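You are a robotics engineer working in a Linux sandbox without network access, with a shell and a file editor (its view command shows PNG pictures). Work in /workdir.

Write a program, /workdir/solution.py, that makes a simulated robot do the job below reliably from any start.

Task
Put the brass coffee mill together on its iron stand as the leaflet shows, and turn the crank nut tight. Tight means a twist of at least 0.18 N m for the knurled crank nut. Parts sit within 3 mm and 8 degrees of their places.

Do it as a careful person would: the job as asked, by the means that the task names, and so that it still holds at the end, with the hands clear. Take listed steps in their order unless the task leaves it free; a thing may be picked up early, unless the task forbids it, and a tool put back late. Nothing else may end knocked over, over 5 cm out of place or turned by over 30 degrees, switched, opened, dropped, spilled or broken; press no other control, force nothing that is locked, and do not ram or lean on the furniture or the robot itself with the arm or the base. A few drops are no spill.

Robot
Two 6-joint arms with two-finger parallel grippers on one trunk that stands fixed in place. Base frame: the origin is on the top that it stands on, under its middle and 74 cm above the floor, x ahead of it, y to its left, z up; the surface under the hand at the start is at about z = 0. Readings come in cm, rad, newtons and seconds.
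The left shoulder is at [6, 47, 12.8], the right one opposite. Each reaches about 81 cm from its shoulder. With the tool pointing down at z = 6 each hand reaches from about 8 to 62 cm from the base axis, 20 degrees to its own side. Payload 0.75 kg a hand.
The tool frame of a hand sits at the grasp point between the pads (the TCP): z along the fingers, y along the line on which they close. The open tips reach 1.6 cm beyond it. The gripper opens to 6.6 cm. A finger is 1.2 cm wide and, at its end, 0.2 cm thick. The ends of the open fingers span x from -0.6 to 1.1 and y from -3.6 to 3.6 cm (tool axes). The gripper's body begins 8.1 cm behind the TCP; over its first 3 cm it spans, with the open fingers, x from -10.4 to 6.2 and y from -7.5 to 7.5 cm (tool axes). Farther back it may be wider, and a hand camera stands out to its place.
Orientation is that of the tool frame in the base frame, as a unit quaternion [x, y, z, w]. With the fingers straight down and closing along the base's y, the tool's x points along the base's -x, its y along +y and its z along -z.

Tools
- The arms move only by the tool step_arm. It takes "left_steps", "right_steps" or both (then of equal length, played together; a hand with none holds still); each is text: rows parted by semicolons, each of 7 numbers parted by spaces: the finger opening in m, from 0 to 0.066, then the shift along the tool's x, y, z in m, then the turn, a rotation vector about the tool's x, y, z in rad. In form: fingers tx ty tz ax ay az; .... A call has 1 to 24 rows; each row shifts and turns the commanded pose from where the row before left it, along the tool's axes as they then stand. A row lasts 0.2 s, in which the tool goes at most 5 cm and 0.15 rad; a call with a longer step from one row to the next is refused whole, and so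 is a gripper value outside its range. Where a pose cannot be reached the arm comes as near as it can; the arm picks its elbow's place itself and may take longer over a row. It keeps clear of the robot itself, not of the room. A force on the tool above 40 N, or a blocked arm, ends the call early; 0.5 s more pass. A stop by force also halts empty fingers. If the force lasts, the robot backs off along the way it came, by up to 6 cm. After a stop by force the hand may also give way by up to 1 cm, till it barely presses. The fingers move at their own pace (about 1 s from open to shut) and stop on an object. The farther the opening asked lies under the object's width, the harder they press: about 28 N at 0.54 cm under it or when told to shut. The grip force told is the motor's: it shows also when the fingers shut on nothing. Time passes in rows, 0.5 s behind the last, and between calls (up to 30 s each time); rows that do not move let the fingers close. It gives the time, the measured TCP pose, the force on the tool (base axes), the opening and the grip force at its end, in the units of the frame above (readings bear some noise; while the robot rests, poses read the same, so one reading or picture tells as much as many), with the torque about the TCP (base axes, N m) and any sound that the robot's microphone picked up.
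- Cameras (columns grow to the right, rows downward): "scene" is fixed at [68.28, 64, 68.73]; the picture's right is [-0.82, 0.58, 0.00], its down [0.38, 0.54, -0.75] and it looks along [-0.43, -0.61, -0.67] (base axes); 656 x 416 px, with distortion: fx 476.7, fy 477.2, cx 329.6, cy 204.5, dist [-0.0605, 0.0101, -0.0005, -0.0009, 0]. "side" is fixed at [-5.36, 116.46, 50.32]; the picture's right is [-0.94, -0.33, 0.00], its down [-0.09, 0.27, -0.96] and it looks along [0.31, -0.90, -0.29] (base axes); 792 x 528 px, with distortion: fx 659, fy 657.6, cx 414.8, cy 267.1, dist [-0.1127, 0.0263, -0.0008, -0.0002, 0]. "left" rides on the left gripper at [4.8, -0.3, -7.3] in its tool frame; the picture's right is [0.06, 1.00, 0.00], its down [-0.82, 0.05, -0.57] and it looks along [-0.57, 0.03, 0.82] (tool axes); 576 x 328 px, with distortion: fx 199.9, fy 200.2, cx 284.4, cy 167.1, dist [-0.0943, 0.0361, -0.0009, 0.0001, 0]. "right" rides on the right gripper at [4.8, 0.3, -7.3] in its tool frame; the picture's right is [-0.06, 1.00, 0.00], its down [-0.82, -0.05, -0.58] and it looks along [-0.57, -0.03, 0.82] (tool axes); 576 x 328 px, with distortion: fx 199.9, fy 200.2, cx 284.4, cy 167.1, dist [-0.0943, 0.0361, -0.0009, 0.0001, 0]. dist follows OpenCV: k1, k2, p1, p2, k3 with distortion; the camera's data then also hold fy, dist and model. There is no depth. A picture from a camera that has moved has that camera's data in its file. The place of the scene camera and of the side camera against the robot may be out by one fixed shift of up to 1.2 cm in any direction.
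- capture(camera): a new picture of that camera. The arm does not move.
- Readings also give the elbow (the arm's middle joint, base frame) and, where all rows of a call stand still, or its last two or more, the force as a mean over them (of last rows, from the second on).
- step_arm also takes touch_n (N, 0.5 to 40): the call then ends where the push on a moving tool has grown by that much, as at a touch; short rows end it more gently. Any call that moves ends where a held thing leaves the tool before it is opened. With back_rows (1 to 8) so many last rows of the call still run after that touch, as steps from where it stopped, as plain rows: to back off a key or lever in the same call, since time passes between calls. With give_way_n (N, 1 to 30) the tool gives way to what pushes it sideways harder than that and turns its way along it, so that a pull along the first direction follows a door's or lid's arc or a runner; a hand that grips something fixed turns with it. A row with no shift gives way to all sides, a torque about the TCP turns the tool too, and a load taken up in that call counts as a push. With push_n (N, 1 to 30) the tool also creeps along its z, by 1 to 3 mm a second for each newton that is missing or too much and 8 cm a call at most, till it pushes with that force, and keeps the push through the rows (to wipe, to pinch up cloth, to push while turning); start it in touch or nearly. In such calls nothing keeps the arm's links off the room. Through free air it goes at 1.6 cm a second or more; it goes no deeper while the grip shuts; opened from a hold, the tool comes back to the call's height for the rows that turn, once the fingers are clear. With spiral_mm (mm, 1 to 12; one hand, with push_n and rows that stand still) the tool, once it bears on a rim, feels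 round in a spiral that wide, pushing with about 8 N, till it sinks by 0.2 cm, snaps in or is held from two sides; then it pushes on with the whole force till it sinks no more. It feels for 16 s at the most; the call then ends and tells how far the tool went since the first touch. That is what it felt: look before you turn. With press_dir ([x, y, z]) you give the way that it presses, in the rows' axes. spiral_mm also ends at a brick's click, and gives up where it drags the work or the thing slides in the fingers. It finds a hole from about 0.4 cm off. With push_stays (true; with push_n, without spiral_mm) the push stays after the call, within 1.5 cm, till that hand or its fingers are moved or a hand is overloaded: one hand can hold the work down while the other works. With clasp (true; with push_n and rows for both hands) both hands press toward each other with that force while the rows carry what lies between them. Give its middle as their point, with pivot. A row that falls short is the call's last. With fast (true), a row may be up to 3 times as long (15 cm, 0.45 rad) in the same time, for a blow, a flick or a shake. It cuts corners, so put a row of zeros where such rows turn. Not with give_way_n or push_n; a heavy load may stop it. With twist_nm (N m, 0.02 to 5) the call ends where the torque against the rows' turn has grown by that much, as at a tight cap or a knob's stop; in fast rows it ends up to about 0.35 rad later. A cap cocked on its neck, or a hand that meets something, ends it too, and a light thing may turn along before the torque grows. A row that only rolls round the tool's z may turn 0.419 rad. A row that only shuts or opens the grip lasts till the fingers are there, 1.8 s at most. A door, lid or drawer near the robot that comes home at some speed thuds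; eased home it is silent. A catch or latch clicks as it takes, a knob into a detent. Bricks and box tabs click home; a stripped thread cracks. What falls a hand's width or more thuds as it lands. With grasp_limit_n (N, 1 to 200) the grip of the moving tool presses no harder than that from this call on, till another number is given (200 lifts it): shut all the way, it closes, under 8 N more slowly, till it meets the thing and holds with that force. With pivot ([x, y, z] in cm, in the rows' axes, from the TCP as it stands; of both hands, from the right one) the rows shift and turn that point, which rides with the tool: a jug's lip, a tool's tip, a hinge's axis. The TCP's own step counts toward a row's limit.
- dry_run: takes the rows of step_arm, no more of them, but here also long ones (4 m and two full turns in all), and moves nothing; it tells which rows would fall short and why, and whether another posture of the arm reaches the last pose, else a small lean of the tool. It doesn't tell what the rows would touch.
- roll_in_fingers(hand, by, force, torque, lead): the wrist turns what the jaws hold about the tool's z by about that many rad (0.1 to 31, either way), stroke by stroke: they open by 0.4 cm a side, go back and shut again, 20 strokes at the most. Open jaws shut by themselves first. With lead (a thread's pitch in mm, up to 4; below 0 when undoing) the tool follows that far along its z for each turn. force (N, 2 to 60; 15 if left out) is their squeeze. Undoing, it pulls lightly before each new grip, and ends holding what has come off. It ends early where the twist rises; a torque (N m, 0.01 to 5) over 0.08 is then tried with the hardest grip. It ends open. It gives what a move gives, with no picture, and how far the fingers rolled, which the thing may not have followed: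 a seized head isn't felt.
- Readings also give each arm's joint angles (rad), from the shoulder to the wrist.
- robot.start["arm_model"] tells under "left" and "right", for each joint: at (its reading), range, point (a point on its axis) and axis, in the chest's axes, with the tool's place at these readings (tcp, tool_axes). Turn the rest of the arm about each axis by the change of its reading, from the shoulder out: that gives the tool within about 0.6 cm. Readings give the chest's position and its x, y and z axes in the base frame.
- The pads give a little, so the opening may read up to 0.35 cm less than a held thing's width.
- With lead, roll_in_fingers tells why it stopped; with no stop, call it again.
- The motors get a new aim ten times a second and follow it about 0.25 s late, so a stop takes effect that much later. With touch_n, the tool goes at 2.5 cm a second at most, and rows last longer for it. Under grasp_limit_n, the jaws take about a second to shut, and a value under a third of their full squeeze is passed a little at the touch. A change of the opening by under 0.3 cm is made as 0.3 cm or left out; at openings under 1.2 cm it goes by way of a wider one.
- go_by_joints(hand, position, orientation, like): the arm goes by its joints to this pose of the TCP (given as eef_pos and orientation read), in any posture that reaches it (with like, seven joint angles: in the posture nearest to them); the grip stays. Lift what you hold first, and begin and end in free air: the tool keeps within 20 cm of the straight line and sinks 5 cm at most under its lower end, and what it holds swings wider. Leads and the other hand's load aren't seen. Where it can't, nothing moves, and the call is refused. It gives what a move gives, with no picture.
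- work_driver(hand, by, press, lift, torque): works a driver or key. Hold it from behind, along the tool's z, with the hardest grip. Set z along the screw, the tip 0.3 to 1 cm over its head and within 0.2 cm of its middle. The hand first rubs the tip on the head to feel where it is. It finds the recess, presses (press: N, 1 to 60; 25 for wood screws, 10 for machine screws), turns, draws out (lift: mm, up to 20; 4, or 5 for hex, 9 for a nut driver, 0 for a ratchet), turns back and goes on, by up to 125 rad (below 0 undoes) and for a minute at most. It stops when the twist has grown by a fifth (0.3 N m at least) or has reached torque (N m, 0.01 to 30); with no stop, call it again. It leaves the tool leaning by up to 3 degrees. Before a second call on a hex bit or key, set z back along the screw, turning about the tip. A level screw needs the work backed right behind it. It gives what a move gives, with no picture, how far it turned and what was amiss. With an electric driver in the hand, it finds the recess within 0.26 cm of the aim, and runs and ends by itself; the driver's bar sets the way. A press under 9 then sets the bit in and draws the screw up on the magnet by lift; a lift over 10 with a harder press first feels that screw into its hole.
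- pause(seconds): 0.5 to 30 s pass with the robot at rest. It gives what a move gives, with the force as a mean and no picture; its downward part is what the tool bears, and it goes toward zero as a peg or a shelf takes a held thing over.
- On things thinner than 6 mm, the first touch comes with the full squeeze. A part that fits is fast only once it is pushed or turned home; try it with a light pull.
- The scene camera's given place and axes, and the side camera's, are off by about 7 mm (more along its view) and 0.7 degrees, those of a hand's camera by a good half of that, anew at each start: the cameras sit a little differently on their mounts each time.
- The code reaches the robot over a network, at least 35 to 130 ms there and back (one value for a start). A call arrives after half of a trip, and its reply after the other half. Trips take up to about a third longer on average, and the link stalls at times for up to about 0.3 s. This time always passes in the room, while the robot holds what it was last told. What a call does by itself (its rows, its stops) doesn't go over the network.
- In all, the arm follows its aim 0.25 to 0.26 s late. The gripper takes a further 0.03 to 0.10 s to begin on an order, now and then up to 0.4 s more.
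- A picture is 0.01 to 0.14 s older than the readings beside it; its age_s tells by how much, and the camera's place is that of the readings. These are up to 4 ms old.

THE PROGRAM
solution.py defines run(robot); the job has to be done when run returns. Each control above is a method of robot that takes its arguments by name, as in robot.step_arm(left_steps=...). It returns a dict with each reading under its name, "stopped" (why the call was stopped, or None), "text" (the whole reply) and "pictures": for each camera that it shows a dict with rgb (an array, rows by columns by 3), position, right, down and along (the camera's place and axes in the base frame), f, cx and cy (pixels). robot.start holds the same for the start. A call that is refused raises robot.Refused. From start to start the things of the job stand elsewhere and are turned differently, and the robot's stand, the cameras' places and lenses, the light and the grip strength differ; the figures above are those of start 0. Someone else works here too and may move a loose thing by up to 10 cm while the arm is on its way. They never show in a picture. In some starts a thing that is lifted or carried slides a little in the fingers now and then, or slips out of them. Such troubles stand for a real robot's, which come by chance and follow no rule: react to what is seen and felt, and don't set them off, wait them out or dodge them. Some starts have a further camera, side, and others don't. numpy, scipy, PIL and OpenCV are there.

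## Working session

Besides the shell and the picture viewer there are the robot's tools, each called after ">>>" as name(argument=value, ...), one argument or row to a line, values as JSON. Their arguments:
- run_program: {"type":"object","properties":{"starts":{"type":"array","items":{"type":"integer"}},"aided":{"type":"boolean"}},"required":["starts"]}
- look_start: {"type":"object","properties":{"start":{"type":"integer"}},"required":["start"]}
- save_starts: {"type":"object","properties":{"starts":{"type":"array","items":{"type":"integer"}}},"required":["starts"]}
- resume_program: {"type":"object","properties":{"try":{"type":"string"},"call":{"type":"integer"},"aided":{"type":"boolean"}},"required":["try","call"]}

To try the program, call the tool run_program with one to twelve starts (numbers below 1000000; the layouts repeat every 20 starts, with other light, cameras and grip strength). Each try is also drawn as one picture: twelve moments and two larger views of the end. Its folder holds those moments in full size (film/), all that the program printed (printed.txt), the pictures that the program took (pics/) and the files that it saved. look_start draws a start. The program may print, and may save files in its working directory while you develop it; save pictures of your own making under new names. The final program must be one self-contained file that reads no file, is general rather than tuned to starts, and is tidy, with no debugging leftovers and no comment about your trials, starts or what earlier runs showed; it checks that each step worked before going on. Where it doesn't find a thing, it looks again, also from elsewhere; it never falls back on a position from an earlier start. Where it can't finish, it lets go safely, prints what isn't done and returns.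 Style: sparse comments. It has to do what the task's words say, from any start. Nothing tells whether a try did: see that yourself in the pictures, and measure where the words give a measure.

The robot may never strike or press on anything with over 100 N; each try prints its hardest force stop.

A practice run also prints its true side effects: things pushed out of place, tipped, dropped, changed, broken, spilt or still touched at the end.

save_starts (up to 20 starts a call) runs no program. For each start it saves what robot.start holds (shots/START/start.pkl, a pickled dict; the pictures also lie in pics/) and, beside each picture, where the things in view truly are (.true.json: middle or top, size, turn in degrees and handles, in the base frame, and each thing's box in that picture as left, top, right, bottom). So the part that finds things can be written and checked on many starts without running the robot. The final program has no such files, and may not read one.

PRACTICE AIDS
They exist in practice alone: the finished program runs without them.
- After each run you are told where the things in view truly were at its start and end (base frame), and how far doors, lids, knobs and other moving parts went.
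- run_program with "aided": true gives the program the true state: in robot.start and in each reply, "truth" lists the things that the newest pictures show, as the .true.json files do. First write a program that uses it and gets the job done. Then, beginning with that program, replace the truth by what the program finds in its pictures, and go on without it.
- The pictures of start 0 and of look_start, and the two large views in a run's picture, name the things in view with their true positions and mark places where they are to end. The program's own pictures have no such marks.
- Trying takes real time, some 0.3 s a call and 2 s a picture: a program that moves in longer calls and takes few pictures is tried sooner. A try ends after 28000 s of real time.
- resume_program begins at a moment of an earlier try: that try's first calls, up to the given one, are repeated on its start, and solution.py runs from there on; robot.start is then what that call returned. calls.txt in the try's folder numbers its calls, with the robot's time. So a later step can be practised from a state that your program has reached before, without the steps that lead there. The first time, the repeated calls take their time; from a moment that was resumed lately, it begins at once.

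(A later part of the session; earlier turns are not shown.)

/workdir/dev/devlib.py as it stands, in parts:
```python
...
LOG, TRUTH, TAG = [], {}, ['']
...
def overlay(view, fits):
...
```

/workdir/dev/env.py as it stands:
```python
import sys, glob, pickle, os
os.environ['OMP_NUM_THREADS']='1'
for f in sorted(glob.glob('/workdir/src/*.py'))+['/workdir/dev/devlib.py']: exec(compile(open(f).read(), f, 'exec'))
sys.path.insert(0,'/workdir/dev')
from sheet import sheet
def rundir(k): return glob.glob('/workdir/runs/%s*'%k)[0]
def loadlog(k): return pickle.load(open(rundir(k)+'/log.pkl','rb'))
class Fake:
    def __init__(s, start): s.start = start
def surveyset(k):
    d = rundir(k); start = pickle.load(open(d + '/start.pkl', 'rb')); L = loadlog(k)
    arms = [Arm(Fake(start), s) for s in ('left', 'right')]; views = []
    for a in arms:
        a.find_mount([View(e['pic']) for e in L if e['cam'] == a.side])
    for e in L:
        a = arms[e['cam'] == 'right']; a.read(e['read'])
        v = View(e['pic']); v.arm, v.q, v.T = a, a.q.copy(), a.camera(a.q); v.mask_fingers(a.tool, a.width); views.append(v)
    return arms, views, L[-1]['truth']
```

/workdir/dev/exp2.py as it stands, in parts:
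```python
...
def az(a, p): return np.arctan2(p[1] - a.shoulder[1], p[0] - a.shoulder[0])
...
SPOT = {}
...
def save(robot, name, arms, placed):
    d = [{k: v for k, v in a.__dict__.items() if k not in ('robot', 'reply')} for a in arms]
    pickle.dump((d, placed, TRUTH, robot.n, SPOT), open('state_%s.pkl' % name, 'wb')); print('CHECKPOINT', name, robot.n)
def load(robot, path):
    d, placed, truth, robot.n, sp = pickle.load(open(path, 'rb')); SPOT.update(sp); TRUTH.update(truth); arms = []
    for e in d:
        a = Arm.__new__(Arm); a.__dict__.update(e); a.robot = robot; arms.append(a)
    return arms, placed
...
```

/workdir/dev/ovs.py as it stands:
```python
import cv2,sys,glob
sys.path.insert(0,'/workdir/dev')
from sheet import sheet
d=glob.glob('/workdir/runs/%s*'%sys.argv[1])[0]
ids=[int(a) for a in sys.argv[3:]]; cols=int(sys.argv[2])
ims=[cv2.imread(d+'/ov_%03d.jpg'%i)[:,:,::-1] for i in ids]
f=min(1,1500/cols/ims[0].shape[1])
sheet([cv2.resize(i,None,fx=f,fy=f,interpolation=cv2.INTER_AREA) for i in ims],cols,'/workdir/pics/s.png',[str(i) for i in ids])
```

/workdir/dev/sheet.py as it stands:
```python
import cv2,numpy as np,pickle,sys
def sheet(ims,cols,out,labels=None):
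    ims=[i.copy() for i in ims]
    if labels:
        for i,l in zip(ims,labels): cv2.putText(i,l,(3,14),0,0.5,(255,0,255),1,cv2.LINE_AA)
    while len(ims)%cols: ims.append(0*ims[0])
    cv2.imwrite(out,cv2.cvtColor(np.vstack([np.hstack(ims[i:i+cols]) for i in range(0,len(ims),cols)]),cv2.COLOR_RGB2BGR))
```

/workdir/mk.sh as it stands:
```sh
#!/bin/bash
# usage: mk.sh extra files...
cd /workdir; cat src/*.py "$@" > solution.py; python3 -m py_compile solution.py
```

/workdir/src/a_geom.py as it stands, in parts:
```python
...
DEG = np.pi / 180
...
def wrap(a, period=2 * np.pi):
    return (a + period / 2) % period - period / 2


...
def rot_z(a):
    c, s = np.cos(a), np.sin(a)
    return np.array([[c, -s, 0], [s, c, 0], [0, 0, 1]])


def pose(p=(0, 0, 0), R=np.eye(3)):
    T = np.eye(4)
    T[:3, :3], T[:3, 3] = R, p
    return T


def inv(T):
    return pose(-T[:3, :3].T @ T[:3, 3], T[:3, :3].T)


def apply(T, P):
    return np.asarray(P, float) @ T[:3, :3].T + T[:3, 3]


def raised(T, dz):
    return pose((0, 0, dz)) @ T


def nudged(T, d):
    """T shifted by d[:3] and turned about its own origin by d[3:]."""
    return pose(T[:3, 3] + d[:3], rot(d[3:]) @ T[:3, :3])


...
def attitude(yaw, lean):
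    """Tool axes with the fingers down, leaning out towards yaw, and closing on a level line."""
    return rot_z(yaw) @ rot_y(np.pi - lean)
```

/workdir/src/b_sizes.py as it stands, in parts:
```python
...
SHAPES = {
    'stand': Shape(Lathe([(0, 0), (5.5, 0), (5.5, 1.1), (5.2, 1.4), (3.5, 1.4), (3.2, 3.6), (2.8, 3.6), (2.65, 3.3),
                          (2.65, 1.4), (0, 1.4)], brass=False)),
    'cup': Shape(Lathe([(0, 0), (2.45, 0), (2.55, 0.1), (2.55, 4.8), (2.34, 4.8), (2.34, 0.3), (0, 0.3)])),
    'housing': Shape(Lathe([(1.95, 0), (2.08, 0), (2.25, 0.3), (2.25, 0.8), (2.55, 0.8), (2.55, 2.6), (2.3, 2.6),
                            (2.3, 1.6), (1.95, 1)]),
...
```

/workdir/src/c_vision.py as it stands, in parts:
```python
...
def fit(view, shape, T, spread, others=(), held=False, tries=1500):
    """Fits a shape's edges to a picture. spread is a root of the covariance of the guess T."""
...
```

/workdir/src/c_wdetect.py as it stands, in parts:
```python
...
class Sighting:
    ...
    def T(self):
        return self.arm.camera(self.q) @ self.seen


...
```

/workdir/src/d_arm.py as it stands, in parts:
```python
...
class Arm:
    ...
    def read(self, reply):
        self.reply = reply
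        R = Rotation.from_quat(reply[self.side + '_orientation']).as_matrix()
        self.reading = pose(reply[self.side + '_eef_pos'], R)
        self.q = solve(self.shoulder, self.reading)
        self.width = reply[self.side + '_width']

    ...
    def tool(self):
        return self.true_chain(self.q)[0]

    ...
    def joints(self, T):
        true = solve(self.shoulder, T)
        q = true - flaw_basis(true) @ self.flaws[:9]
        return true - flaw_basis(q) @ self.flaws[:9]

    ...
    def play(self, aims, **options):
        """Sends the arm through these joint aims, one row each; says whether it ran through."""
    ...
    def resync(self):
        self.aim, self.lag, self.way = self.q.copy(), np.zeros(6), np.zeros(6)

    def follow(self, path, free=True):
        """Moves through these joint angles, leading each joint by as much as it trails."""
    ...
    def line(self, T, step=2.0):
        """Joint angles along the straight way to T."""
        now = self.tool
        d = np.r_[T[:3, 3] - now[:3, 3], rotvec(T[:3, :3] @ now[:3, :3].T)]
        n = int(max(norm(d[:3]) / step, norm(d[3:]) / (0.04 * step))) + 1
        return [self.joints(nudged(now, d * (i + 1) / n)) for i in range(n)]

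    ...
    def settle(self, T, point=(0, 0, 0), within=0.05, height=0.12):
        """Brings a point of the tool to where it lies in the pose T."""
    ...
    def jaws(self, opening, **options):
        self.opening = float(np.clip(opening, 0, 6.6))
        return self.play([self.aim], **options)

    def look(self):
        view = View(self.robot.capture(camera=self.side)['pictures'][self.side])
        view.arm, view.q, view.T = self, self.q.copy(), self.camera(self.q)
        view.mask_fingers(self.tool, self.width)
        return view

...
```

```bash
cd /workdir; grep -v "^left\|^right\|^chest\|^\['stand" runs/015_start3/printed.txt | sed 's/spindle c/S/; s/ z\[[^]]*\]//2' | cut -c1-200 | head -150
```

```text
CHECKPOINT barrel 194
pick barrel [0.04 0.23 0.27] 0.69 barrel c[42.4, -3.8, 4.7] tilt 0 yaw -88.0 z[1.2, 8.2]
pick barrel [-0.01 -0.   -0.04] 0.75 barrel c[42.4, -3.8, 4.7] tilt 0 yaw -88.0 z[1.2, 8.2]
 settle 0.08237208179982589
 width 5.02 32.1
 held [ 0.17 -0.08 -0.04] 0.65 [43.56 -4.03  1.45] 0.3 barrel c[42.6, -3.8, 4.7] tilt 0 yaw -88.0 z[1.2, 8.2]
 held [-0.01 -0.01  0.  ] 0.69 [43.77 -4.09  5.36] 0.7 barrel c[42.8, -3.7, 8.6] tilt 0 yaw -88.0 z[5.1, 12.1]
 look [0.29 0.17] 22.05 true [ 0.41  0.2  21.9 ] tilt 0.2 0.3 0.73 0.66 barrel c[29.4, -2.8, 25.4] tilt 0 yaw -98.0 z[21.9, 28.9] S[29.1, -3.0, 13.6] tilt 0 yaw -68.0
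 look [-0.08 -0.61] 12.19 true [ 0.1  -0.64 12.  ] tilt 0.7 0.2 0.69 0.59 barrel c[29.1, -3.6, 15.5] tilt 1 yaw -98.0 z[12.0, 19.1] S[29.1, -3.0, 13.6] tilt 0 yaw -68.0
 look [-0.19  0.1 ] 11.24 true [-0.09  0.11 11.1 ] tilt 0.2 0.2 0.68 0.58 barrel c[28.9, -2.9, 14.6] tilt 0 yaw -99.0 z[11.1, 18.2] S[29.1, -3.0, 13.6] tilt 0 yaw -68.0
 look [-0.13  0.04] 11.40 true [ 0.03 -0.01 11.3 ] tilt 0.4 0.2 0.67 0.61 barrel c[29.0, -3.0, 14.8] tilt 0 yaw -99.0 z[11.2, 18.3] S[29.1, -3.0, 13.6] tilt 0 yaw -68.0
     lower [ 0.2  -0.04 -0.02] lag [ -8.58  -7.3    3.11 -10.59   6.26   1.64] F [0.3, 1.4, -1.0] 5.02
     lower [ 0.04 -0.04 -0.05] lag [ -8.7   -5.69   9.25 -15.54   1.02  10.77] F [-0.9, 1.7, -1.3] 5.02
     lower [ 0.05 -0.05 -0.1 ] lag [ -8.14  -4.19  12.84 -18.    -0.48  12.1 ] F [-0.1, -1.3, 0.9] 5.02
 look [-0.11 -0.05] 11.25 true [ 0.03 -0.12 11.1 ] tilt 0.7 0.2 0.67 0.60 barrel c[29.0, -3.1, 14.6] tilt 1 yaw -99.0 z[11.1, 18.2] S[29.1, -3.0, 13.6] tilt 0 yaw -68.0
 look [-0.17 -0.28] 12.01 true [ 0.02 -0.35 11.9 ] tilt 0.8 0.2 0.68 0.65 barrel c[29.0, -3.3, 15.4] tilt 1 yaw -99.0 z[11.8, 18.9] S[29.1, -3.0, 13.6] tilt 0 yaw -68.0
 look [-0.04 -0.15] 11.02 true [-0.01  0.01 11.  ] tilt 0.3 0.8 0.67 0.56 barrel c[29.0, -3.0, 14.5] tilt 0 yaw -98.0 z[10.9, 18.0] S[29.1, -3.0, 13.6] tilt 0 yaw -68.0
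     lower [ 0.05 -0.02 -0.14] lag [  0.72  -9.    14.18 -11.06  -2.06   9.38] F [0.5, -1.5, 0.7] 5.02
     lower [ 0.07  0.01 -0.41] lag [  0.71  -7.49  10.35 -14.23   3.34  10.43] F [-0.1, -1.8, 0.0] 5.02
     lower [ 0.11  0.02 -0.7 ] lag [ -1.78  -6.18   6.4  -12.37   9.26   6.85] F [-0.5, -2.1, 0.0] 5.02
     lower [ 0.12  0.01 -0.84] lag [ -3.19  -6.11  10.13 -13.92   6.52   6.87] F [-0.5, -1.0, 1.1] 5.02
     lower [ 0.11 -0.   -1.01] lag [ -4.45  -4.24   9.39 -15.36   9.16   8.08] F [0.1, 0.1, 0.7] 5.02
     lower [ 0.11  0.03 -1.18] lag [-8.73 -4.16 12.12 -9.13  6.79  5.09] F [1.0, -0.8, 0.9] 5.02
     lower [ 0.13  0.01 -1.55] lag [ -9.4   -6.89  12.75 -12.75   8.3    4.99] F [0.4, -1.2, 1.6] 5.02
     lower [ 0.14  0.04 -1.69] lag [ -9.88  -5.46  14.25 -18.15   7.32   5.73] F [1.4, 0.2, 3.7] 5.02
     lower [ 0.15 -0.03 -1.7 ] lag [-10.96  -4.63  20.53 -21.14   3.27   7.52] F [1.4, -2.0, 5.5] 5.02
     lower [ 0.17 -0.11 -1.73] lag [-13.14  -3.13  24.22 -19.8    5.73   4.49] F [3.0, -3.1, 8.7] 5.02
 look [-0.04 -0.03] 9.37 true [0.02 0.01 9.3 ] tilt 1.4 0.4 0.60 0.58 barrel c[29.1, -3.0, 12.8] tilt 2 yaw -98.0 z[9.2, 16.4] S[29.1, -3.0, 13.6] tilt 0 yaw -69.0
 released barrel c[29.0, -3.0, 12.7] tilt 0 yaw -98.0 z[9.2, 16.2]
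CHECKPOINT bearing 266
pick bearing [-0.06  0.04  0.21] 0.68 bearing c[37.4, 20.6, 2.6] tilt 0 yaw -54.0 z[1.2, 4.0]
pick bearing [0.01 0.02 0.03] 0.69 bearing c[37.4, 20.6, 2.6] tilt 0 yaw -54.0 z[1.2, 4.0]
 settle 0.10333142573709188
 width 1.6 33.2
 held [ 0.15 -0.04 -0.06] 0.54 [38.53 20.37  1.46] 0.5 bearing c[37.3, 20.6, 2.6] tilt 1 yaw -63.0 z[1.2, 4.1]
 held [ 0.01 -0.    0.01] 0.62 [38.56 20.22  5.33] 0.8 bearing c[37.4, 20.5, 6.5] tilt 1 yaw -63.0 z[5.1, 8.0]
 look [ 0.11 -0.15] 22.48 true [ 0.01 -0.11 22.4 ] tilt 0.6 0.2 0.58 0.66 bearing c[29.2, -3.1, 23.8] tilt 1 yaw -88.0 z[22.4, 25.3] S[29.1, -3.0, 13.6] tilt 0 yaw -69.0
 look [0.04 0.05] 20.78 true [-0.1   0.11 20.8 ] tilt 0.2 0.3 0.58 0.64 bearing c[29.1, -2.9, 22.2] tilt 1 yaw -88.0 z[20.7, 23.6] S[29.1, -3.0, 13.6] tilt 0 yaw -69.0
 look [ 0.13 -0.02] 20.77 true [ 0.   0.  20.8] tilt 0.1 0.3 0.57 0.64 bearing c[29.2, -3.0, 22.2] tilt 1 yaw -88.0 z[20.7, 23.6] S[29.1, -3.0, 13.6] tilt 0 yaw -69.0
     lower [ 0.03 -0.1  -0.29] lag [ -6.75 -15.68   0.32  -2.63  10.2    7.57] F [4.1, -8.1, 2.3] 1.6
     lower [ 0.09  0.1  -1.2 ] lag [ -6.02 -14.38 -17.11  -9.82  21.08   7.18] F [5.5, -10.6, 2.6] 1.6
     lower [-0.02  0.01 -1.49] lag [ -5.77 -18.86  -5.56 -13.84  10.05   1.74] F [5.0, -10.4, 1.5] 1.6
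     lower [-0.03  0.03 -1.99] lag [ -6.2  -18.92  -8.5   -8.05  10.69   1.84] F [5.8, -10.4, 2.2] 1.6
     lower [ 0.01 -0.08 -2.34] lag [ -6.33 -21.66  -3.12  -6.66   9.35   1.08] F [4.4, -9.7, 1.9] 1.6
     lower [-0.01  0.01 -2.78] lag [ -6.65 -16.9  -12.01  -5.63  17.25   1.39] F [5.9, -10.9, 1.9] 1.6
     lower [ 0.04 -0.07 -2.91] lag [ -5.89 -18.96  -0.52  -7.82  10.39   2.38] F [3.4, -8.8, 1.7] 1.6
     lower [ 0.04 -0.01 -3.55] lag [ -7.48 -18.95  -7.92  -5.5   17.97   1.18] F [5.3, -9.5, 1.6] 1.6
 look [ 0.86 -0.45] 17.84 true [ 0.89 -0.4  17.8 ] tilt 0.4 0.2 0.55 0.54 bearing c[29.9, -3.4, 19.2] tilt 1 yaw -87.0 z[17.8, 20.7] S[29.6, -3.2, 13.7] tilt 5 yaw -68.0
 look [ 0.11 -0.43] 17.37 true [ 0.19 -0.42 17.4 ] tilt 0.7 0.3 0.56 0.58 bearing c[29.2, -3.4, 18.8] tilt 1 yaw -88.0 z[17.3, 20.2] S[29.1, -3.2, 13.7] tilt 2 yaw -71.0
 look [-0.08 -0.05] 16.65 true [-0.1 -0.  16.6] tilt 0.2 0.3 0.53 0.60 bearing c[28.9, -3.0, 18.0] tilt 0 yaw -88.0 z[16.6, 19.5] S[29.0, -3.0, 13.6] tilt 0 yaw -71.0
     lower [ 0.02  0.01 -0.28] lag [ 0.12 -3.37  5.06 -8.4  10.29 13.62] F [0.8, -2.5, 1.5] 1.6
     lower [ 0.01  0.02 -0.45] lag [  0.22  -2.98   7.09 -13.63   7.79  13.79] F [0.1, -1.7, 1.8] 1.6
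     lower [ 0.06 -0.   -0.62] lag [ -0.36  -4.57  12.34 -14.44   3.55  13.21] F [0.4, -0.3, 1.3] 1.6
     lower [ 0.09 -0.03 -1.  ] lag [ -1.97  -4.11   6.88 -13.27  12.06  13.24] F [0.9, -4.4, 4.7] 1.6
     lower [ 0.09 -0.02 -1.04] lag [ -2.88   3.83  -0.93 -14.68  23.38  14.23] F [2.0, -6.2, 8.0] 1.6
     lower [ 0.09  0.   -1.01] lag [ -3.78   5.71   5.12 -16.16  19.35  11.92] F [0.6, 1.7, 5.2] 1.6
 look [-0.01 -0.04] 15.64 true [ 0.  -0.  15.6] tilt 0.1 0.3 0.48 0.65 bearing c[29.0, -3.0, 17.0] tilt 1 yaw -87.0 z[15.6, 18.5] S[29.0, -3.0, 13.6] tilt 0 yaw -71.0
 released bearing c[29.0, -3.0, 17.0] tilt 1 yaw -87.0 z[15.6, 18.5]
CHECKPOINT cover 333
pick cover [-0.04  0.05  0.12] 0.78 cover c[24.0, -26.0, 2.1] tilt 0 yaw -90.0 z[1.2, 2.9]
pick cover [ 0.03  0.   -0.  ] 0.80 cover c[24.0, -26.0, 2.1] tilt 0 yaw -90.0 z[1.2, 2.9]
 settle 0.09530165041094026
 width 4.9 33.0
 held [ 0.04  0.01 -0.  ] 0.76 [ 24.54 -26.21   1.33] 1.0 cover c[24.0, -25.9, 2.1] tilt 0 yaw -89.0 z[1.2, 2.9]
 held [ 0.01  0.   -0.02] 0.74 [ 24.67 -26.18   5.27] 1.1 cover c[24.1, -25.9, 6.0] tilt 1 yaw -89.0 z[5.1, 6.9]
 look [-0.07  0.33] 21.38 true [-0.1   0.29 21.35] tilt 0.5 0.2 0.74 0.68 cover c[28.9, -2.7, 22.2] tilt 1 yaw -76.0 z[21.2, 23.1] S[29.0, -3.0, 13.6] tilt 0 yaw -70.0
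 look [0.04 0.06] 21.04 true [ 0.    0.   20.95] tilt 0.1 0.4 0.73 0.69 cover c[29.0, -3.0, 21.8] tilt 1 yaw -76.0 z[20.9, 22.7] S[29.0, -3.0, 13.6] tilt 0 yaw -70.0
 look [0.05 0.08] 19.34 true [ 0.1   0.   19.25] tilt 0.2 0.2 0.71 0.72 cover c[29.1, -3.0, 20.1] tilt 1 yaw -76.0 z[19.2, 21.0] S[29.0, -3.0, 13.6] tilt 0 yaw -70.0
     lower [ 0.04 -0.01 -0.22] lag [ -2.4  -12.89   5.42   3.98  -4.69  -0.62] F [3.6, 8.0, 2.8] 4.86
     lower [ 0.05  0.07 -0.38] lag [ -3.27 -12.02   6.39   6.37  -1.47  -1.38] F [4.0, 8.0, 1.6] 4.86
     lower [-0.    0.04 -0.5 ] lag [ -2.85 -12.85  12.49   4.51  -6.3   -0.7 ] F [2.4, 5.4, 1.7] 4.86
     lower [ 0.01 -0.08 -0.75] lag [ -2.56 -12.08  12.01   2.09  -8.83  -0.62] F [3.2, 5.8, 2.8] 4.86
     lower [ 0.03 -0.08 -1.15] lag [ -2.17 -12.48   7.59   8.18  -7.25   0.01] F [4.1, 7.7, 1.7] 4.86
     lower [-0.09  0.04 -1.36] lag [ -3.3  -11.87   7.42   6.36  -7.31  -2.05] F [3.7, 6.5, 2.3] 4.86
     lower [ 0.02 -0.03 -1.53] lag [ -2.58 -11.89  10.27   1.97 -10.98  -0.07] F [3.6, 7.0, 2.3] 4.86
     lower [ 0.03 -0.   -1.79] lag [ -2.28 -10.82   7.87   6.47  -7.66   0.52] F [3.3, 6.9, 2.3] 4.86
     lower [ 0.03  0.01 -1.98] lag [ -2.38 -11.05  10.22   7.73  -9.22   0.44] F [4.1, 6.0, 2.5] 4.86
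     lower [ 0.03 -0.01 -2.27] lag [-2.62 -9.29  5.99  9.76 -4.06  0.19] F [2.7, 6.4, 1.5] 4.86
     lower [-0.07  0.06 -2.31] lag [ -2.09  -9.49  13.24   4.23 -11.23  -2.64] F [3.0, 5.9, 1.8] 4.86
     lower [-0.03  0.02 -2.34] lag [ -1.75  -9.46  20.74  -2.43 -19.07  -2.44] F [1.6, 4.7, 1.9] 4.86
 look [-0.    0.01] 16.99 true [ 0.09  0.   16.95] tilt 0.5 0.2 0.66 0.69 cover c[29.1, -3.0, 17.8] tilt 1 yaw -76.0 z[16.9, 18.7] S[29.0, -3.0, 13.6] tilt 0 yaw -70.0
 released cover c[29.0, -3.0, 17.5] tilt 0 yaw -76.0 z[16.6, 18.3]
CHECKPOINT crank 373
pick crank [-0.13  0.01  0.28] 0.81 crank c[38.6, -24.5, 2.9] tilt 0 yaw 0.0 z[1.2, 4.5]
pick crank [-0.08  0.02  0.04] 0.80 crank c[38.6, -24.5, 2.9] tilt 0 yaw 0.0 z[1.2, 4.5]
 settle 0.05606096857089421
 width 2.05 33.8
 held [-0.07 -0.05  0.04] 0.73 [ 35.41 -24.98   1.49] 1.6 crank c[38.6, -24.5, 2.9] tilt 0 yaw 0.0 z[1.2, 4.5]
 held [-0.02 -0.    0.03] 0.71 [ 35.54 -24.67   5.45] 1.3 crank c[38.7, -24.2, 6.8] tilt 0 yaw 0.0 z[5.2, 8.5]
 look [-0.11  0.1 ] 21.18 true [ 0.04  0.12 21.05] tilt 0.4 0.5 0.71 0.73 crank c[32.4, -1.6, 22.7] tilt 1 yaw 21.0 z[21.0, 24.5] S[29.0, -3.0, 13.6] tilt 0 yaw -70.0
 look [-0.15 -0.07] 21.15 true [-0.07  0.02 21.05] tilt 0.5 0.5 0.69 0.73 crank c[32.3, -1.7, 22.7] tilt 1 yaw 21.0 z[20.9, 24.4] S[29.0, -3.0, 13.6] tilt 0 yaw -70.0
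     lower [0.09 0.15 0.05] lag [ -5.46 -16.38  16.99   4.9  -12.6    5.35] F [3.3, 6.0, 2.0] 2.05
     lower [ 0.01 -0.   -0.55] lag [ -5.06 -18.04   9.48   4.48  -6.7    1.5 ] F [3.1, 8.0, 1.9] 2.05
     lower [ 0.04  0.06 -0.53] lag [ -5.26 -16.58  15.44   5.57  -8.23   2.64] F [2.9, 8.2, 1.9] 2.05
     lower [-0.02 -0.05 -0.98] lag [ -5.75 -17.25  10.7    6.76  -7.14   1.02] F [5.4, 9.5, 1.4] 2.05
     lower [-0.04 -0.06 -1.21] lag [ -5.86 -16.77  10.65   6.63 -10.34   1.64] F [4.4, 10.2, 1.0] 2.05
     lower [ 0.02 -0.01 -1.27] lag [ -4.87 -16.08  15.43   0.97 -14.22   6.36] F [3.2, 9.2, 2.4] 2.05
     lower [ 0.03  0.07 -1.5 ] lag [ -5.45 -16.63  16.5    2.3  -12.     5.79] F [2.8, 8.3, 2.0] 2.05
     lower [-0.03 -0.01 -1.9 ] lag [ -4.99 -16.18  11.56   0.24  -7.96   5.46] F [5.1, 8.9, 2.4] 2.05
     lower [ 0.   -0.02 -2.18] lag [ -4.3  -16.26  10.69  -1.07  -7.66   6.26] F [3.2, 7.7, 1.3] 2.05
     lower [ 0.02  0.09 -2.26] lag [ -5.83 -17.05  16.8    1.4   -9.83   5.37] F [2.6, 6.9, 2.0] 2.05
     lower [ 0.05 -0.01 -2.36] lag [ -3.69 -13.17  15.86  -1.05  -6.68   5.35] F [3.4, 4.9, 3.5] 2.05
     lower [ 0.06 -0.   -2.37] lag [ -4.79 -10.77  19.52   8.13  -8.69  -1.62] F [3.3, 7.3, 5.8] 2.01
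     lower [ 0.03 -0.01 -2.37] lag [-4.79 -6.2  20.45  9.62 -8.24  1.36] F [3.0, 7.4, 7.2] 2.01
 look [-0.1  -0.04] 18.76 true [-0.    0.02 18.65] tilt 1.4 0.4 0.70 0.72 crank c[32.4, -1.7, 20.3] tilt 1 yaw 21.0 z[18.6, 21.9] S[29.0, -3.0, 13.6] tilt 0 yaw -70.0
 released crank c[32.5, -1.7, 19.9] tilt 6 yaw 21.0 z[17.8, 22.1]
CHECKPOINT nut 415
pick nut [-0.24 -0.21  0.41] 0.82 nut c[34.1, -11.7, 2.1] tilt 0 yaw -105.0 z[1.2, 3.0]
pick nut [-0.04 -0.03  0.06] 0.81 nut c[34.1, -11.7, 2.1] tilt 0 yaw -105.0 z[1.2, 3.0]
 settle 0.08086673535619096
 width 2.32 33.0
 held [-0.07  0.01 -0.12] 0.60 [ 34.95 -12.08   1.27] 0.7 nut c[34.1, -11.7, 2.1] tilt 0 yaw -105.0 z[1.2, 3.0]
 held [-0.02 -0.    0.04] 0.62 [ 34.36 -11.87   4.6 ] 0.8 nut c[33.5, -11.5, 5.5] tilt 1 yaw -104.0 z[4.6, 6.4]
 look [ 0.08 -0.15] 21.22 true [-0.01 -0.21 21.3 ] tilt 0.7 0.8 0.67 0.70 nut c[28.8, -3.0, 22.2] tilt 1 yaw -95.0 z[21.3, 23.1] S[28.9, -2.9, 13.6] tilt 0 yaw -74.0
 look [0.05 0.03] 20.83 true [ 0.  -0.  20.9] tilt 0.3 0.8 0.67 0.68 nut c[28.8, -2.8, 21.8] tilt 0 yaw -95.0 z[20.9, 22.7] S[28.9, -2.9, 13.6] tilt 0 yaw -74.0
     lower [-0.03  0.03 -0.02] lag [  1.39 -27.63  27.9    3.55 -19.43   1.33] F [4.5, 8.5, 3.4] 2.32
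     lower [-0.01  0.07 -0.07] lag [  0.97 -31.45  41.44   2.66 -26.83   0.71] F [5.1, 10.7, 3.6] 2.32
     lower [ 0.01  0.03 -0.69] lag [  0.35 -32.57  30.6    4.09 -18.55  -1.94] F [7.0, 12.8, 4.4] 2.32
     lower [-0.   -0.02 -0.68] lag [  0.72 -24.16  25.09   3.66 -12.81  -1.49] F [5.7, 12.0, 4.5] 2.32
     lower [-0.   -0.02 -0.68] lag [  0.72 -27.4   39.2    4.11 -24.58  -1.39] F [5.5, 11.3, 5.9] 2.32
 look [ 0.12 -0.02] 20.12 true [-0.19  0.2  20.2 ] tilt 0.5 1.0 0.66 0.68 nut c[28.8, -2.8, 21.1] tilt 0 yaw -95.0 z[20.2, 22.0] S[28.8, -2.9, 13.6] tilt 0 yaw -73.0
CHECKPOINT nut_on 447
   STOPPED roll_in_fingers the force on the tool changed by as much as was asked; the commanded pose is now the measured one
   TEXT ['stopped: the force on the tool changed by as much as was asked; the commanded pose is now the measured one', 'fingers rolled: 2.635', 'strokes: 3']
t: 486.9
stopped: the force on the tool changed by as much as was asked; the commanded pose is now the measured one
fingers rolled: 2.635
strokes: 3
['cup c[28.9, -3.0, 5.0] tilt 0 yaw -40.0 z[2.6, 7.4]', 'housing c[28.9, -2.9, 7.9] tilt 0 yaw -102.0', 'S[28.9, -2.8, 13.6] tilt 0 yaw -155.0 z[6.8, 20.5]', 'ring c[28.9, -2.8, 9.4] tilt 0 yaw -56.0 
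   STOPPED roll_in_fingers the jaws are shut, and hold nothing
   TEXT ['fingers rolled: 0.0', 'strokes: 0', 'stopped: the jaws are shut, and hold nothing']
t: 492.0
fingers rolled: 0.0
strokes: 0
stopped: the jaws are shut, and hold nothing
['cup c[28.9, -3.0, 5.0] tilt 0 yaw -40.0 z[2.6, 7.4]', 'housing c[28.9, -2.9, 7.9] tilt 0 yaw -102.0', 'S[28.9, -2.8, 13.6] tilt 0 yaw -155.0 z[6.8, 20.5]', 'ring c[28.9, -2.8, 9.4] tilt 0 yaw -56.0 
   STOPPED roll_in_fingers the jaws are shut, and hold nothing
   TEXT ['fingers rolled: 0.0', 'strokes: 0', 'stopped: the jaws are shut, and hold nothing']
t: 494.2
fingers rolled: 0.0
strokes: 0
stopped: the jaws are shut, and hold nothing
['cup c[28.9, -3.0, 5.0] tilt 0 yaw -40.0 z[2.6, 7.4]', 'housing c[28.9, -2.9, 7.9] tilt 0 yaw -102.0', 'S[28.9, -2.8, 13.6] tilt 0 yaw -155.0 z[6.8, 20.5]', 'ring c[28.9, -2.8, 9.4] tilt 0 yaw -56.0 
 released nut c[28.9, -2.9, 21.1] tilt 0 yaw 115.0 z[20.2, 22.0]
```

```bash
cd /workdir && ls runs/015_start3/ov_* | tr '\n' ' ' | sed 's/runs.015_start3.//g'; python3 - <<'E'
exec(open('/workdir/dev/env.py').read())
print([(i+1,e['tag']) for i,e in enumerate(loadlog('015'))])
E
python3 dev/ovs.py 015 3 21 24 35 37 42 43 44 50 51
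```

```text
ov_001.jpg ov_002.jpg ov_003.jpg ov_004.jpg ov_005.jpg ov_006.jpg ov_007.jpg ov_008.jpg ov_009.jpg ov_010.jpg ov_011.jpg ov_012.jpg ov_013.jpg ov_014.jpg ov_015.jpg ov_016.jpg ov_017.jpg ov_018.jpg ov_019.jpg ov_020.jpg ov_021.jpg ov_022.jpg ov_023.jpg ov_024.jpg ov_025.jpg ov_026.jpg ov_027.jpg ov_028.jpg ov_029.jpg ov_030.jpg ov_031.jpg ov_032.jpg ov_033.jpg ov_034.jpg ov_035.jpg ov_036.jpg ov_037.jpg ov_038.jpg ov_039.jpg ov_040.jpg ov_041.jpg ov_042.jpg ov_043.jpg ov_044.jpg ov_045.jpg ov_046.jpg ov_047.jpg ov_048.jpg ov_049.jpg ov_050.jpg ov_051.jpg ov_052.jpg ov_053.jpg ov_057.jpg ov_058.jpg [(1, 'pre barrel'), (2, 'pre barrel'), (3, 'held barrel'), (4, 'held barrel'), (5, 'hover barrel'), (6, 'hover barrel'), (7, 'hover barrel'), (8, 'hover barrel'), (9, 'hover barrel'), (10, 'hover barrel'), (11, 'hover barrel'), (12, 'hover barrel'), (13, 'released barrel'), (14, 'after barrel'), (15, 'pre bearing'), (16, 'pre bearing'), (17, 'held bearing'), (18, 'held bearing'), (19, 'hover bearing'), (20, 'hover bearing'), (21, 'hover bearing'), (22, 'hover bearing'), (23, 'hover bearing'), (24, 'hover bearing'), (25, 'hover bearing'), (26, 'released bearing'), (27, 'after bearing'), (28, 'pre cover'), (29, 'pre cover'), (30, 'held cover'), (31, 'held cover'), (32, 'hover cover'), (33, 'hover cover'), (34, 'hover cover'), (35, 'hover cover'), (36, 'released cover'), (37, 'after cover'), (38, 'pre crank'), (39, 'pre crank'), (40, 'held crank'), (41, 'held crank'), (42, 'hover crank'), (43, 'hover crank'), (44, 'hover crank'), (45, 'released crank'), (46, 'after crank'), (47, 'pre nut'), (48, 'pre nut'), (49, 'held nut'), (50, 'held nut'), (51, 'hover nut'), (52, 'hover nut'), (53, 'hover nut'), (54, 'hover nut'), (55, 'hover nut'), (56, 'hover nut'), (57, 'released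 nut'), (58, 'after nut')]
```

View /workdir/pics/s.png

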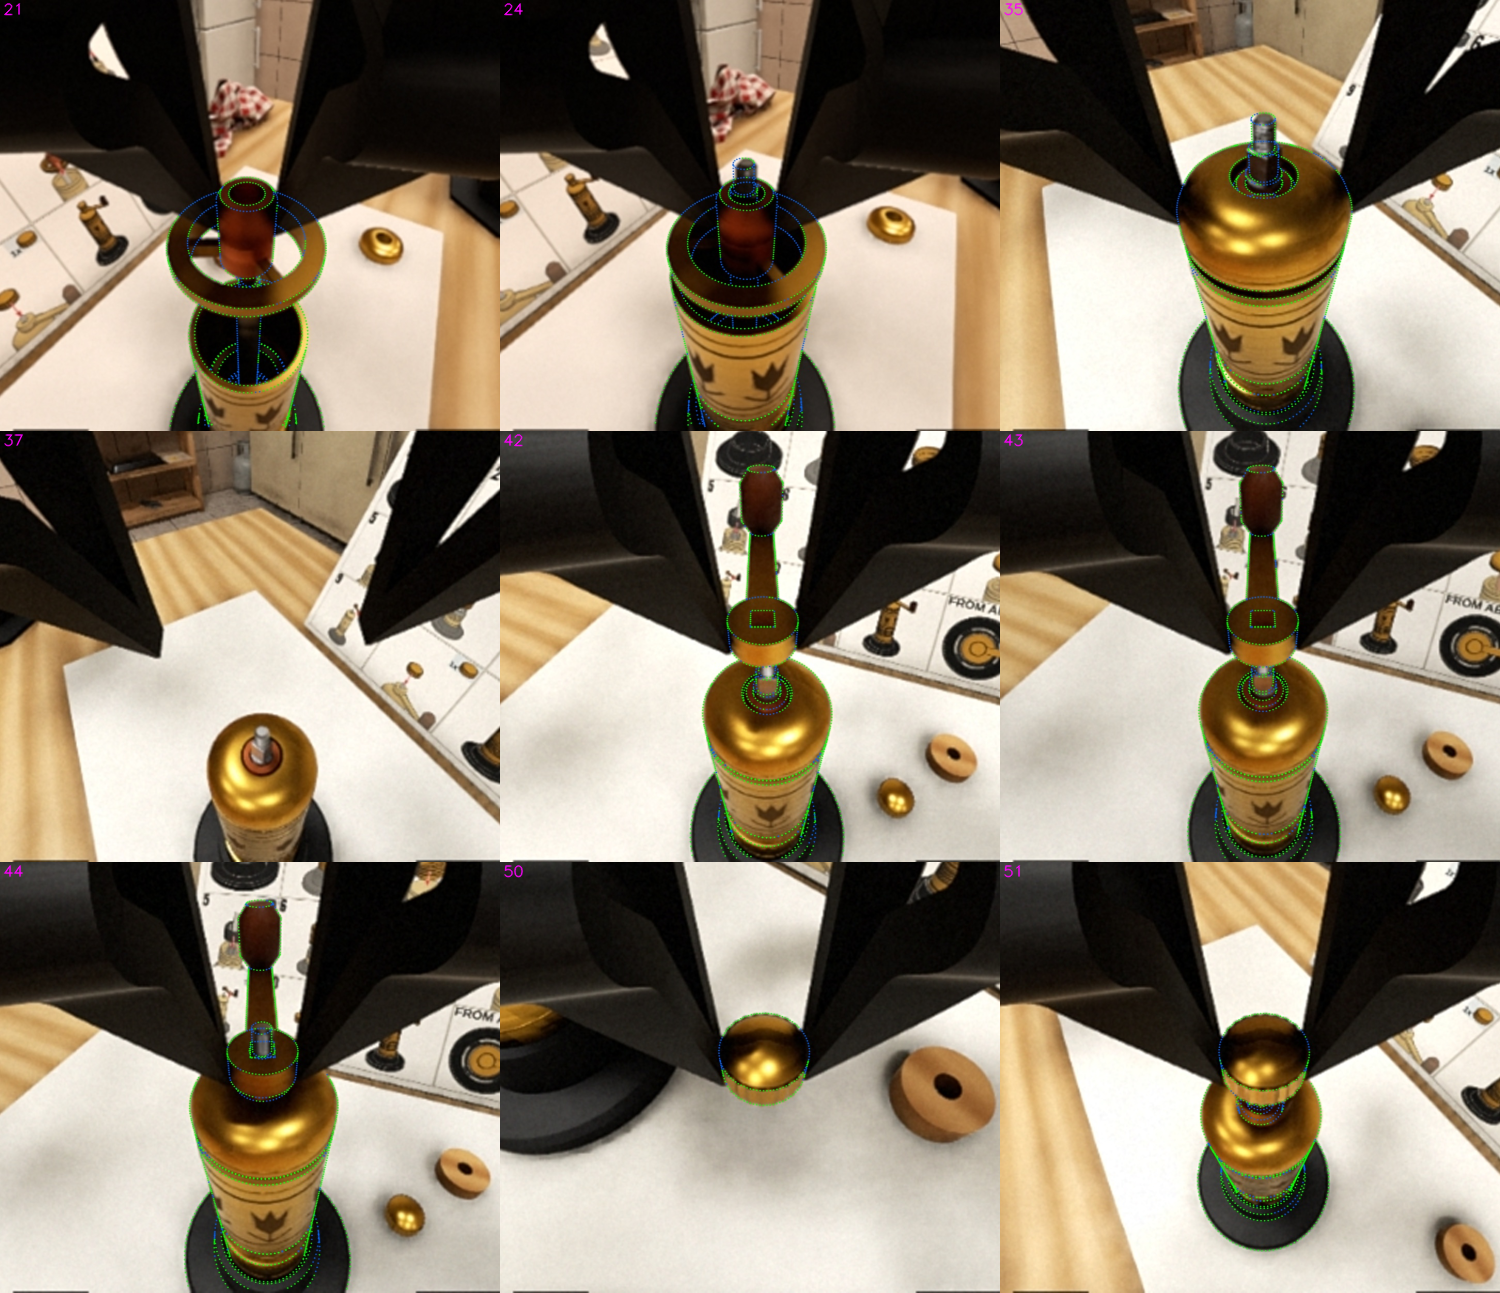

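View /workdir/runs/015_start3/film.png

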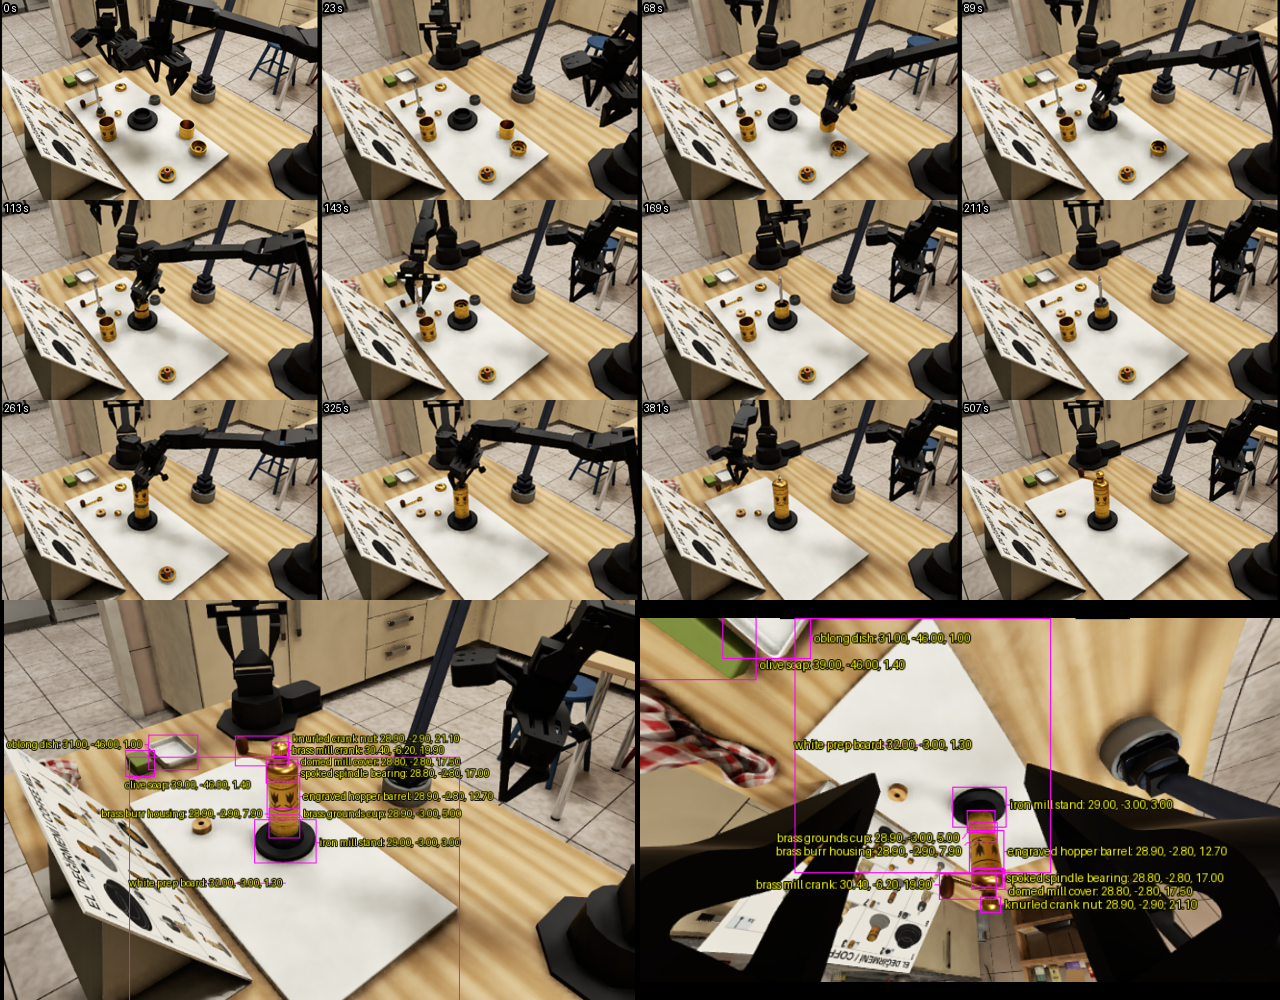

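```bash
cd /workdir && cat > dev/exp5.py <<'E'

def about(c, angle): return pose(c) @ pose(R=rot_z(angle)) @ pose(-np.asarray(c))
def status(a, b, G, P, tag):
    print('  %s' % tag, 'lag5 %.0f' % (1e3 * (a.aim - a.q)[5]), 'tq', a.reply[a.side + '_wrist_torque'], 'F', a.reply[a.side + '_contact_force'], 'dA', a.tool[:3, 3] - G[:3, 3], 'w', a.width, 'dB', b.tool[:3, 3] - P[:3, 3])
def truthline(a):
    a.look(); print(' TRUE', ' | '.join('%s %s t%s y%s' % (n, TRUTH[n]['centre'], TRUTH[n]['tilt'], TRUTH[n]['yaw']) for n in ('nut', 'crank', 'spindle', 'cover', 'barrel')))
def main(robot):
    arms, placed = load(robot, '/workdir/runs/015_start3/state_nut_on.pkl')
    b, a = arms; s = SPOT['stand'][:3, 3]
    G0 = a.tool.copy(); hold = fit(a.look(), SHAPES['nut'], pose(apply(G0, (0.35, 0, 1.85))), [.15, .15, .15, .02, .02, 1e-3], held=True)
    c = hold.T[:3, 3]; print('nut', c, hold.score, 'stand', s, 'in tool', apply(inv(G0), c))
    way = az(a, s) + np.pi / 2; knob = np.r_[s[:2] + 7.3 * np.array([np.cos(way), np.sin(way)]), 20.6]
    R = attitude((az(b, knob) + wrap(way + np.pi)) / 2, 48 * DEG); P = pose(knob - R[:, 2] * 0.0 - R[:, 0] * 0.35, R)
    print('post', P[:3, 3], b.joints(P)); b.jaws(0)
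    b.follow(b.line(nudged(P, np.r_[-8 * R[:, 2], 0, 0, 0]), 2)); b.follow(b.line(P, 1)); print(b.settle(P, within=0.2, height=0.2))
    overlay(b.look(), []); truthline(a)
    save(robot, 'post', arms, placed)
    start, end = 0.3, -1.5; phi = 0
    for stroke in range(24):
        if stroke:
            a.jaws(3.4)
            z = TRUTH['nut']['centre'][2] - 21.1
            a.follow([a.joints(raised(about(c, p) @ G0, z)) for p in np.linspace(phi, start, 7)[1:]]); phi = start
            a.settle(raised(about(c, phi) @ G0, z), height=0.1)
            a.jaws(0, grasp_limit_n=20)
        else: z = 0
        base = None
        while phi > end + 0.01:
            step = 0.45 if base is None or (a.aim - a.q)[5] < base + 0.006 else 0.1
            phi2 = max(end, phi - step); G = raised(about(c, phi2) @ G0, z)
            dq = [a.joints(about(c, p) @ G0) - a.joints(about(c, phi) @ G0) for p in np.linspace(phi, phi2, 4)[1:]]
            a.play([a.aim + d for d in dq]); b.read(a.reply); phi = phi2
            base = (a.aim - a.q)[5] if base is None else base
            status(a, b, G, P, '%d %.2f' % (stroke, phi))
            if (a.aim - a.q)[5] > 0.04: break
        truthline(a)
        if (a.aim - a.q)[5] > 0.04: break
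        a.lag = a.aim - a.q
    save(robot, 'tight', arms, placed)
    a.resync(); a.jaws(4.4); truthline(a)
    a.follow(a.line(raised(a.tool, 4))); b.follow(b.line(nudged(P, np.r_[-8 * R[:, 2], 0, 0, 0]), 2)); truthline(a)
E
./mk.sh dev/devlib.py dev/exp2.py dev/exp5.py; sed -n 445,450p runs/015_start3/calls.txt; head -3 runs/015_start3/calls.txt
```

```text
445 430.9 s step_arm
446 431.7 s step_arm
447 431.7 s capture
448 486.9 s roll_in_fingers
449 487.0 s capture
450 492.0 s roll_in_fingers
1 2.4 s step_arm
2 5.0 s step_arm
3 5.7 s step_arm
```

>>> resume_program(
  try="015_start3",
  call=447,
  aided=true,
)

```text
start 3: the program ran to its end; ended at 886 s after 341 calls; force stops 0; side effects: none; picture: runs/016_start3/film.png
truly, at the start (base frame, cm): iron mill stand middle [29.0, -3.0, 3.0], turned -90.0 degrees; brass grounds cup middle [21.7, 12.3, 3.6], turned -41.0 degrees; brass burr housing middle [24.0, 20.0, 2.5], turned -90.0 degrees; steel burr spindle middle [39.0, -16.0, 8.4], turned -90.0 degrees; steel ring burr middle [18.7, -8.8, 2.4], turned -43.0 degrees; engraved hopper barrel middle [42.4, -3.8, 4.7], turned -88.0 degrees; spoked spindle bearing middle [37.4, 20.6, 2.6], turned -54.0 degrees; domed mill cover middle [24.0, -26.0, 2.1], turned -90.0 degrees; brass mill crank middle [38.6, -24.5, 2.9], turned 0.0 degrees; knurled crank nut middle [34.1, -11.7, 2.1], turned -105.0 degrees; white prep board middle [32.0, -3.0, 1.3], turned -90.0 degrees; coffee mill leaflet middle [58.3, -4.5, 13.3], turned -90.0 degrees; olive soap middle [39.0, -46.0, 1.4], turned -90.0 degrees; oblong dish middle [31.0, -46.0, 1.0], turned -90.0 degrees
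truly, at the end (base frame, cm): iron mill stand middle [29.0, -3.0, 3.0], turned -90.0 degrees; brass grounds cup middle [29.0, -2.9, 5.0], turned -39.0 degrees; brass burr housing middle [28.9, -2.8, 7.9], turned -100.0 degrees; steel burr spindle middle [28.9, -2.8, 13.6], turned 73.0 degrees; steel ring burr middle [28.9, -2.7, 9.4], turned -53.0 degrees; engraved hopper barrel middle [28.9, -2.7, 12.7], turned -98.0 degrees; spoked spindle bearing middle [28.9, -2.8, 17.0], turned -88.0 degrees; domed mill cover middle [28.8, -2.8, 17.4], turned -84.0 degrees; brass mill crank middle [25.3, -2.0, 20.1], turned 167.0 degrees; knurled crank nut middle [28.8, -2.7, 20.6], turned -90.0 degrees; white prep board middle [32.0, -3.0, 1.3], turned -90.0 degrees; coffee mill leaflet middle [58.3, -4.5, 13.3], turned -90.0 degrees
 -2.4, 20.7] t2 y-180.0 | crank [25.2, -1.6, 19.9] t7 y166.0 | spindle [28.8, -2.6, 13.7] t2 y75.0 | cover [28.7, -2.5, 17.5] t2 y-85.0 | barrel [28.8, -2.6, 12.8] t2 y-98.0
  21 -0.15 lag5 -13 tq [-0.11, -0.05, 0.12] F [0.7, -0.4, -0.2] dA [-0.06 -0.11 -0.19] w 2.36 dB [-0.16 -0.23  1.07]
  21 -0.60 lag5 -10 tq [0.04, -0.04, 0.11] F [-0.8, -2.6, -0.6] dA [-0.12 -0.16 -0.18] w 2.36 dB [-0.16 -0.22  1.07]
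  21 -1.05 lag5 -15 tq [0.0, 0.12, 0.11] F [4.6, 9.7, 5.2] dA [-0.12 -0.09 -0.19] w 2.36 dB [-0.16 -0.22  1.08]
  21 -1.50 lag5 -9 tq [0.0, 0.16, 0.09] F [5.2, 10.5, 6.5] dA [-0.09 -0.05 -0.19] w 2.36 dB [-0.15 -0.22  1.08]
 TRUE nut [28.8, -2.8, 20.6] t1 y90.0 | crank [25.2, -1.9, 19.9] t6 y165.0 | spindle [28.9, -2.8, 13.6] t1 y73.0 | cover [28.8, -2.8, 17.4] t0 y-85.0 | barrel [28.9, -2.8, 12.7] t0 y-98.0
  22 -0.15 lag5 -8 tq [-0.15, 0.08, 0.09] F [1.3, 1.0, 2.8] dA [-0.19 -0.04 -0.51] w 2.36 dB [-0.15 -0.23  1.09]
  22 -0.60 lag5 -9 tq [-0.22, 0.0, 0.07] F [4.5, 6.9, 7.9] dA [-0.24  0.08 -0.52] w 2.36 dB [-0.15 -0.22  1.09]
  22 -1.05 lag5 -11 tq [0.14, 0.02, 0.12] F [3.7, 6.4, 5.2] dA [-0.29  0.16 -0.53] w 2.36 dB [-0.16 -0.24  1.11]
  22 -1.50 lag5 -8 tq [0.01, -0.04, 0.12] F [5.2, 8.7, 7.0] dA [-0.32  0.18 -0.55] w 2.36 dB [-0.16 -0.24  1.11]
 TRUE nut [28.7, -2.6, 20.6] t1 y-1.0 | crank [25.2, -1.8, 20.0] t5 y166.0 | spindle [28.8, -2.7, 13.7] t1 y73.0 | cover [28.7, -2.7, 17.5] t1 y-85.0 | barrel [28.8, -2.7, 12.7] t1 y-98.0
  23 -0.15 lag5 -16 tq [0.19, -0.08, 0.11] F [-3.6, -5.5, -3.1] dA [-0.01  0.01  0.17] w 2.36 dB [-0.17 -0.25  1.09]
  23 -0.60 lag5 -15 tq [-0.14, 0.08, 0.12] F [2.9, 7.3, 0.2] dA [0.04 0.03 0.21] w 2.36 dB [-0.17 -0.25  1.1 ]
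  23 -1.05 lag5 -18 tq [-0.13, 0.08, 0.12] F [5.4, 10.4, 4.8] dA [0.09 0.05 0.11] w 2.36 dB [-0.17 -0.24  1.1 ]
  23 -1.50 lag5 -21 tq [-0.03, -0.02, 0.15] F [4.2, 9.2, -0.4] dA [0.07 0.03 0.13] w 2.36 dB [-0.16 -0.24  1.1 ]
 TRUE nut [28.9, -2.6, 20.6] t1 y-90.0 | crank [25.3, -1.9, 20.1] t3 y168.0 | spindle [28.9, -2.7, 13.7] t1 y73.0 | cover [28.8, -2.7, 17.5] t0 y-84.0 | barrel [28.9, -2.7, 12.7] t0 y-98.0
CHECKPOINT tight 783
 TRUE nut [28.8, -2.7, 20.6] t1 y-90.0 | crank [25.3, -2.0, 20.1] t3 y167.0 | spindle [28.9, -2.8, 13.6] t1 y73.0 | cover [28.8, -2.8, 17.4] t0 y-84.0 | barrel [28.9, -2.7, 12.7] t0 y-98.0
 TRUE nut [28.8, -2.7, 20.6] t1 y-90.0 | crank [25.3, -2.0, 20.1] t3 y167.0 | spindle [28.9, -2.8, 13.6] t1 y73.0 | cover [28.8, -2.8, 17.4] t0 y-84.0 | barrel [28.9, -2.7, 12.7] t0 y-98.0
```

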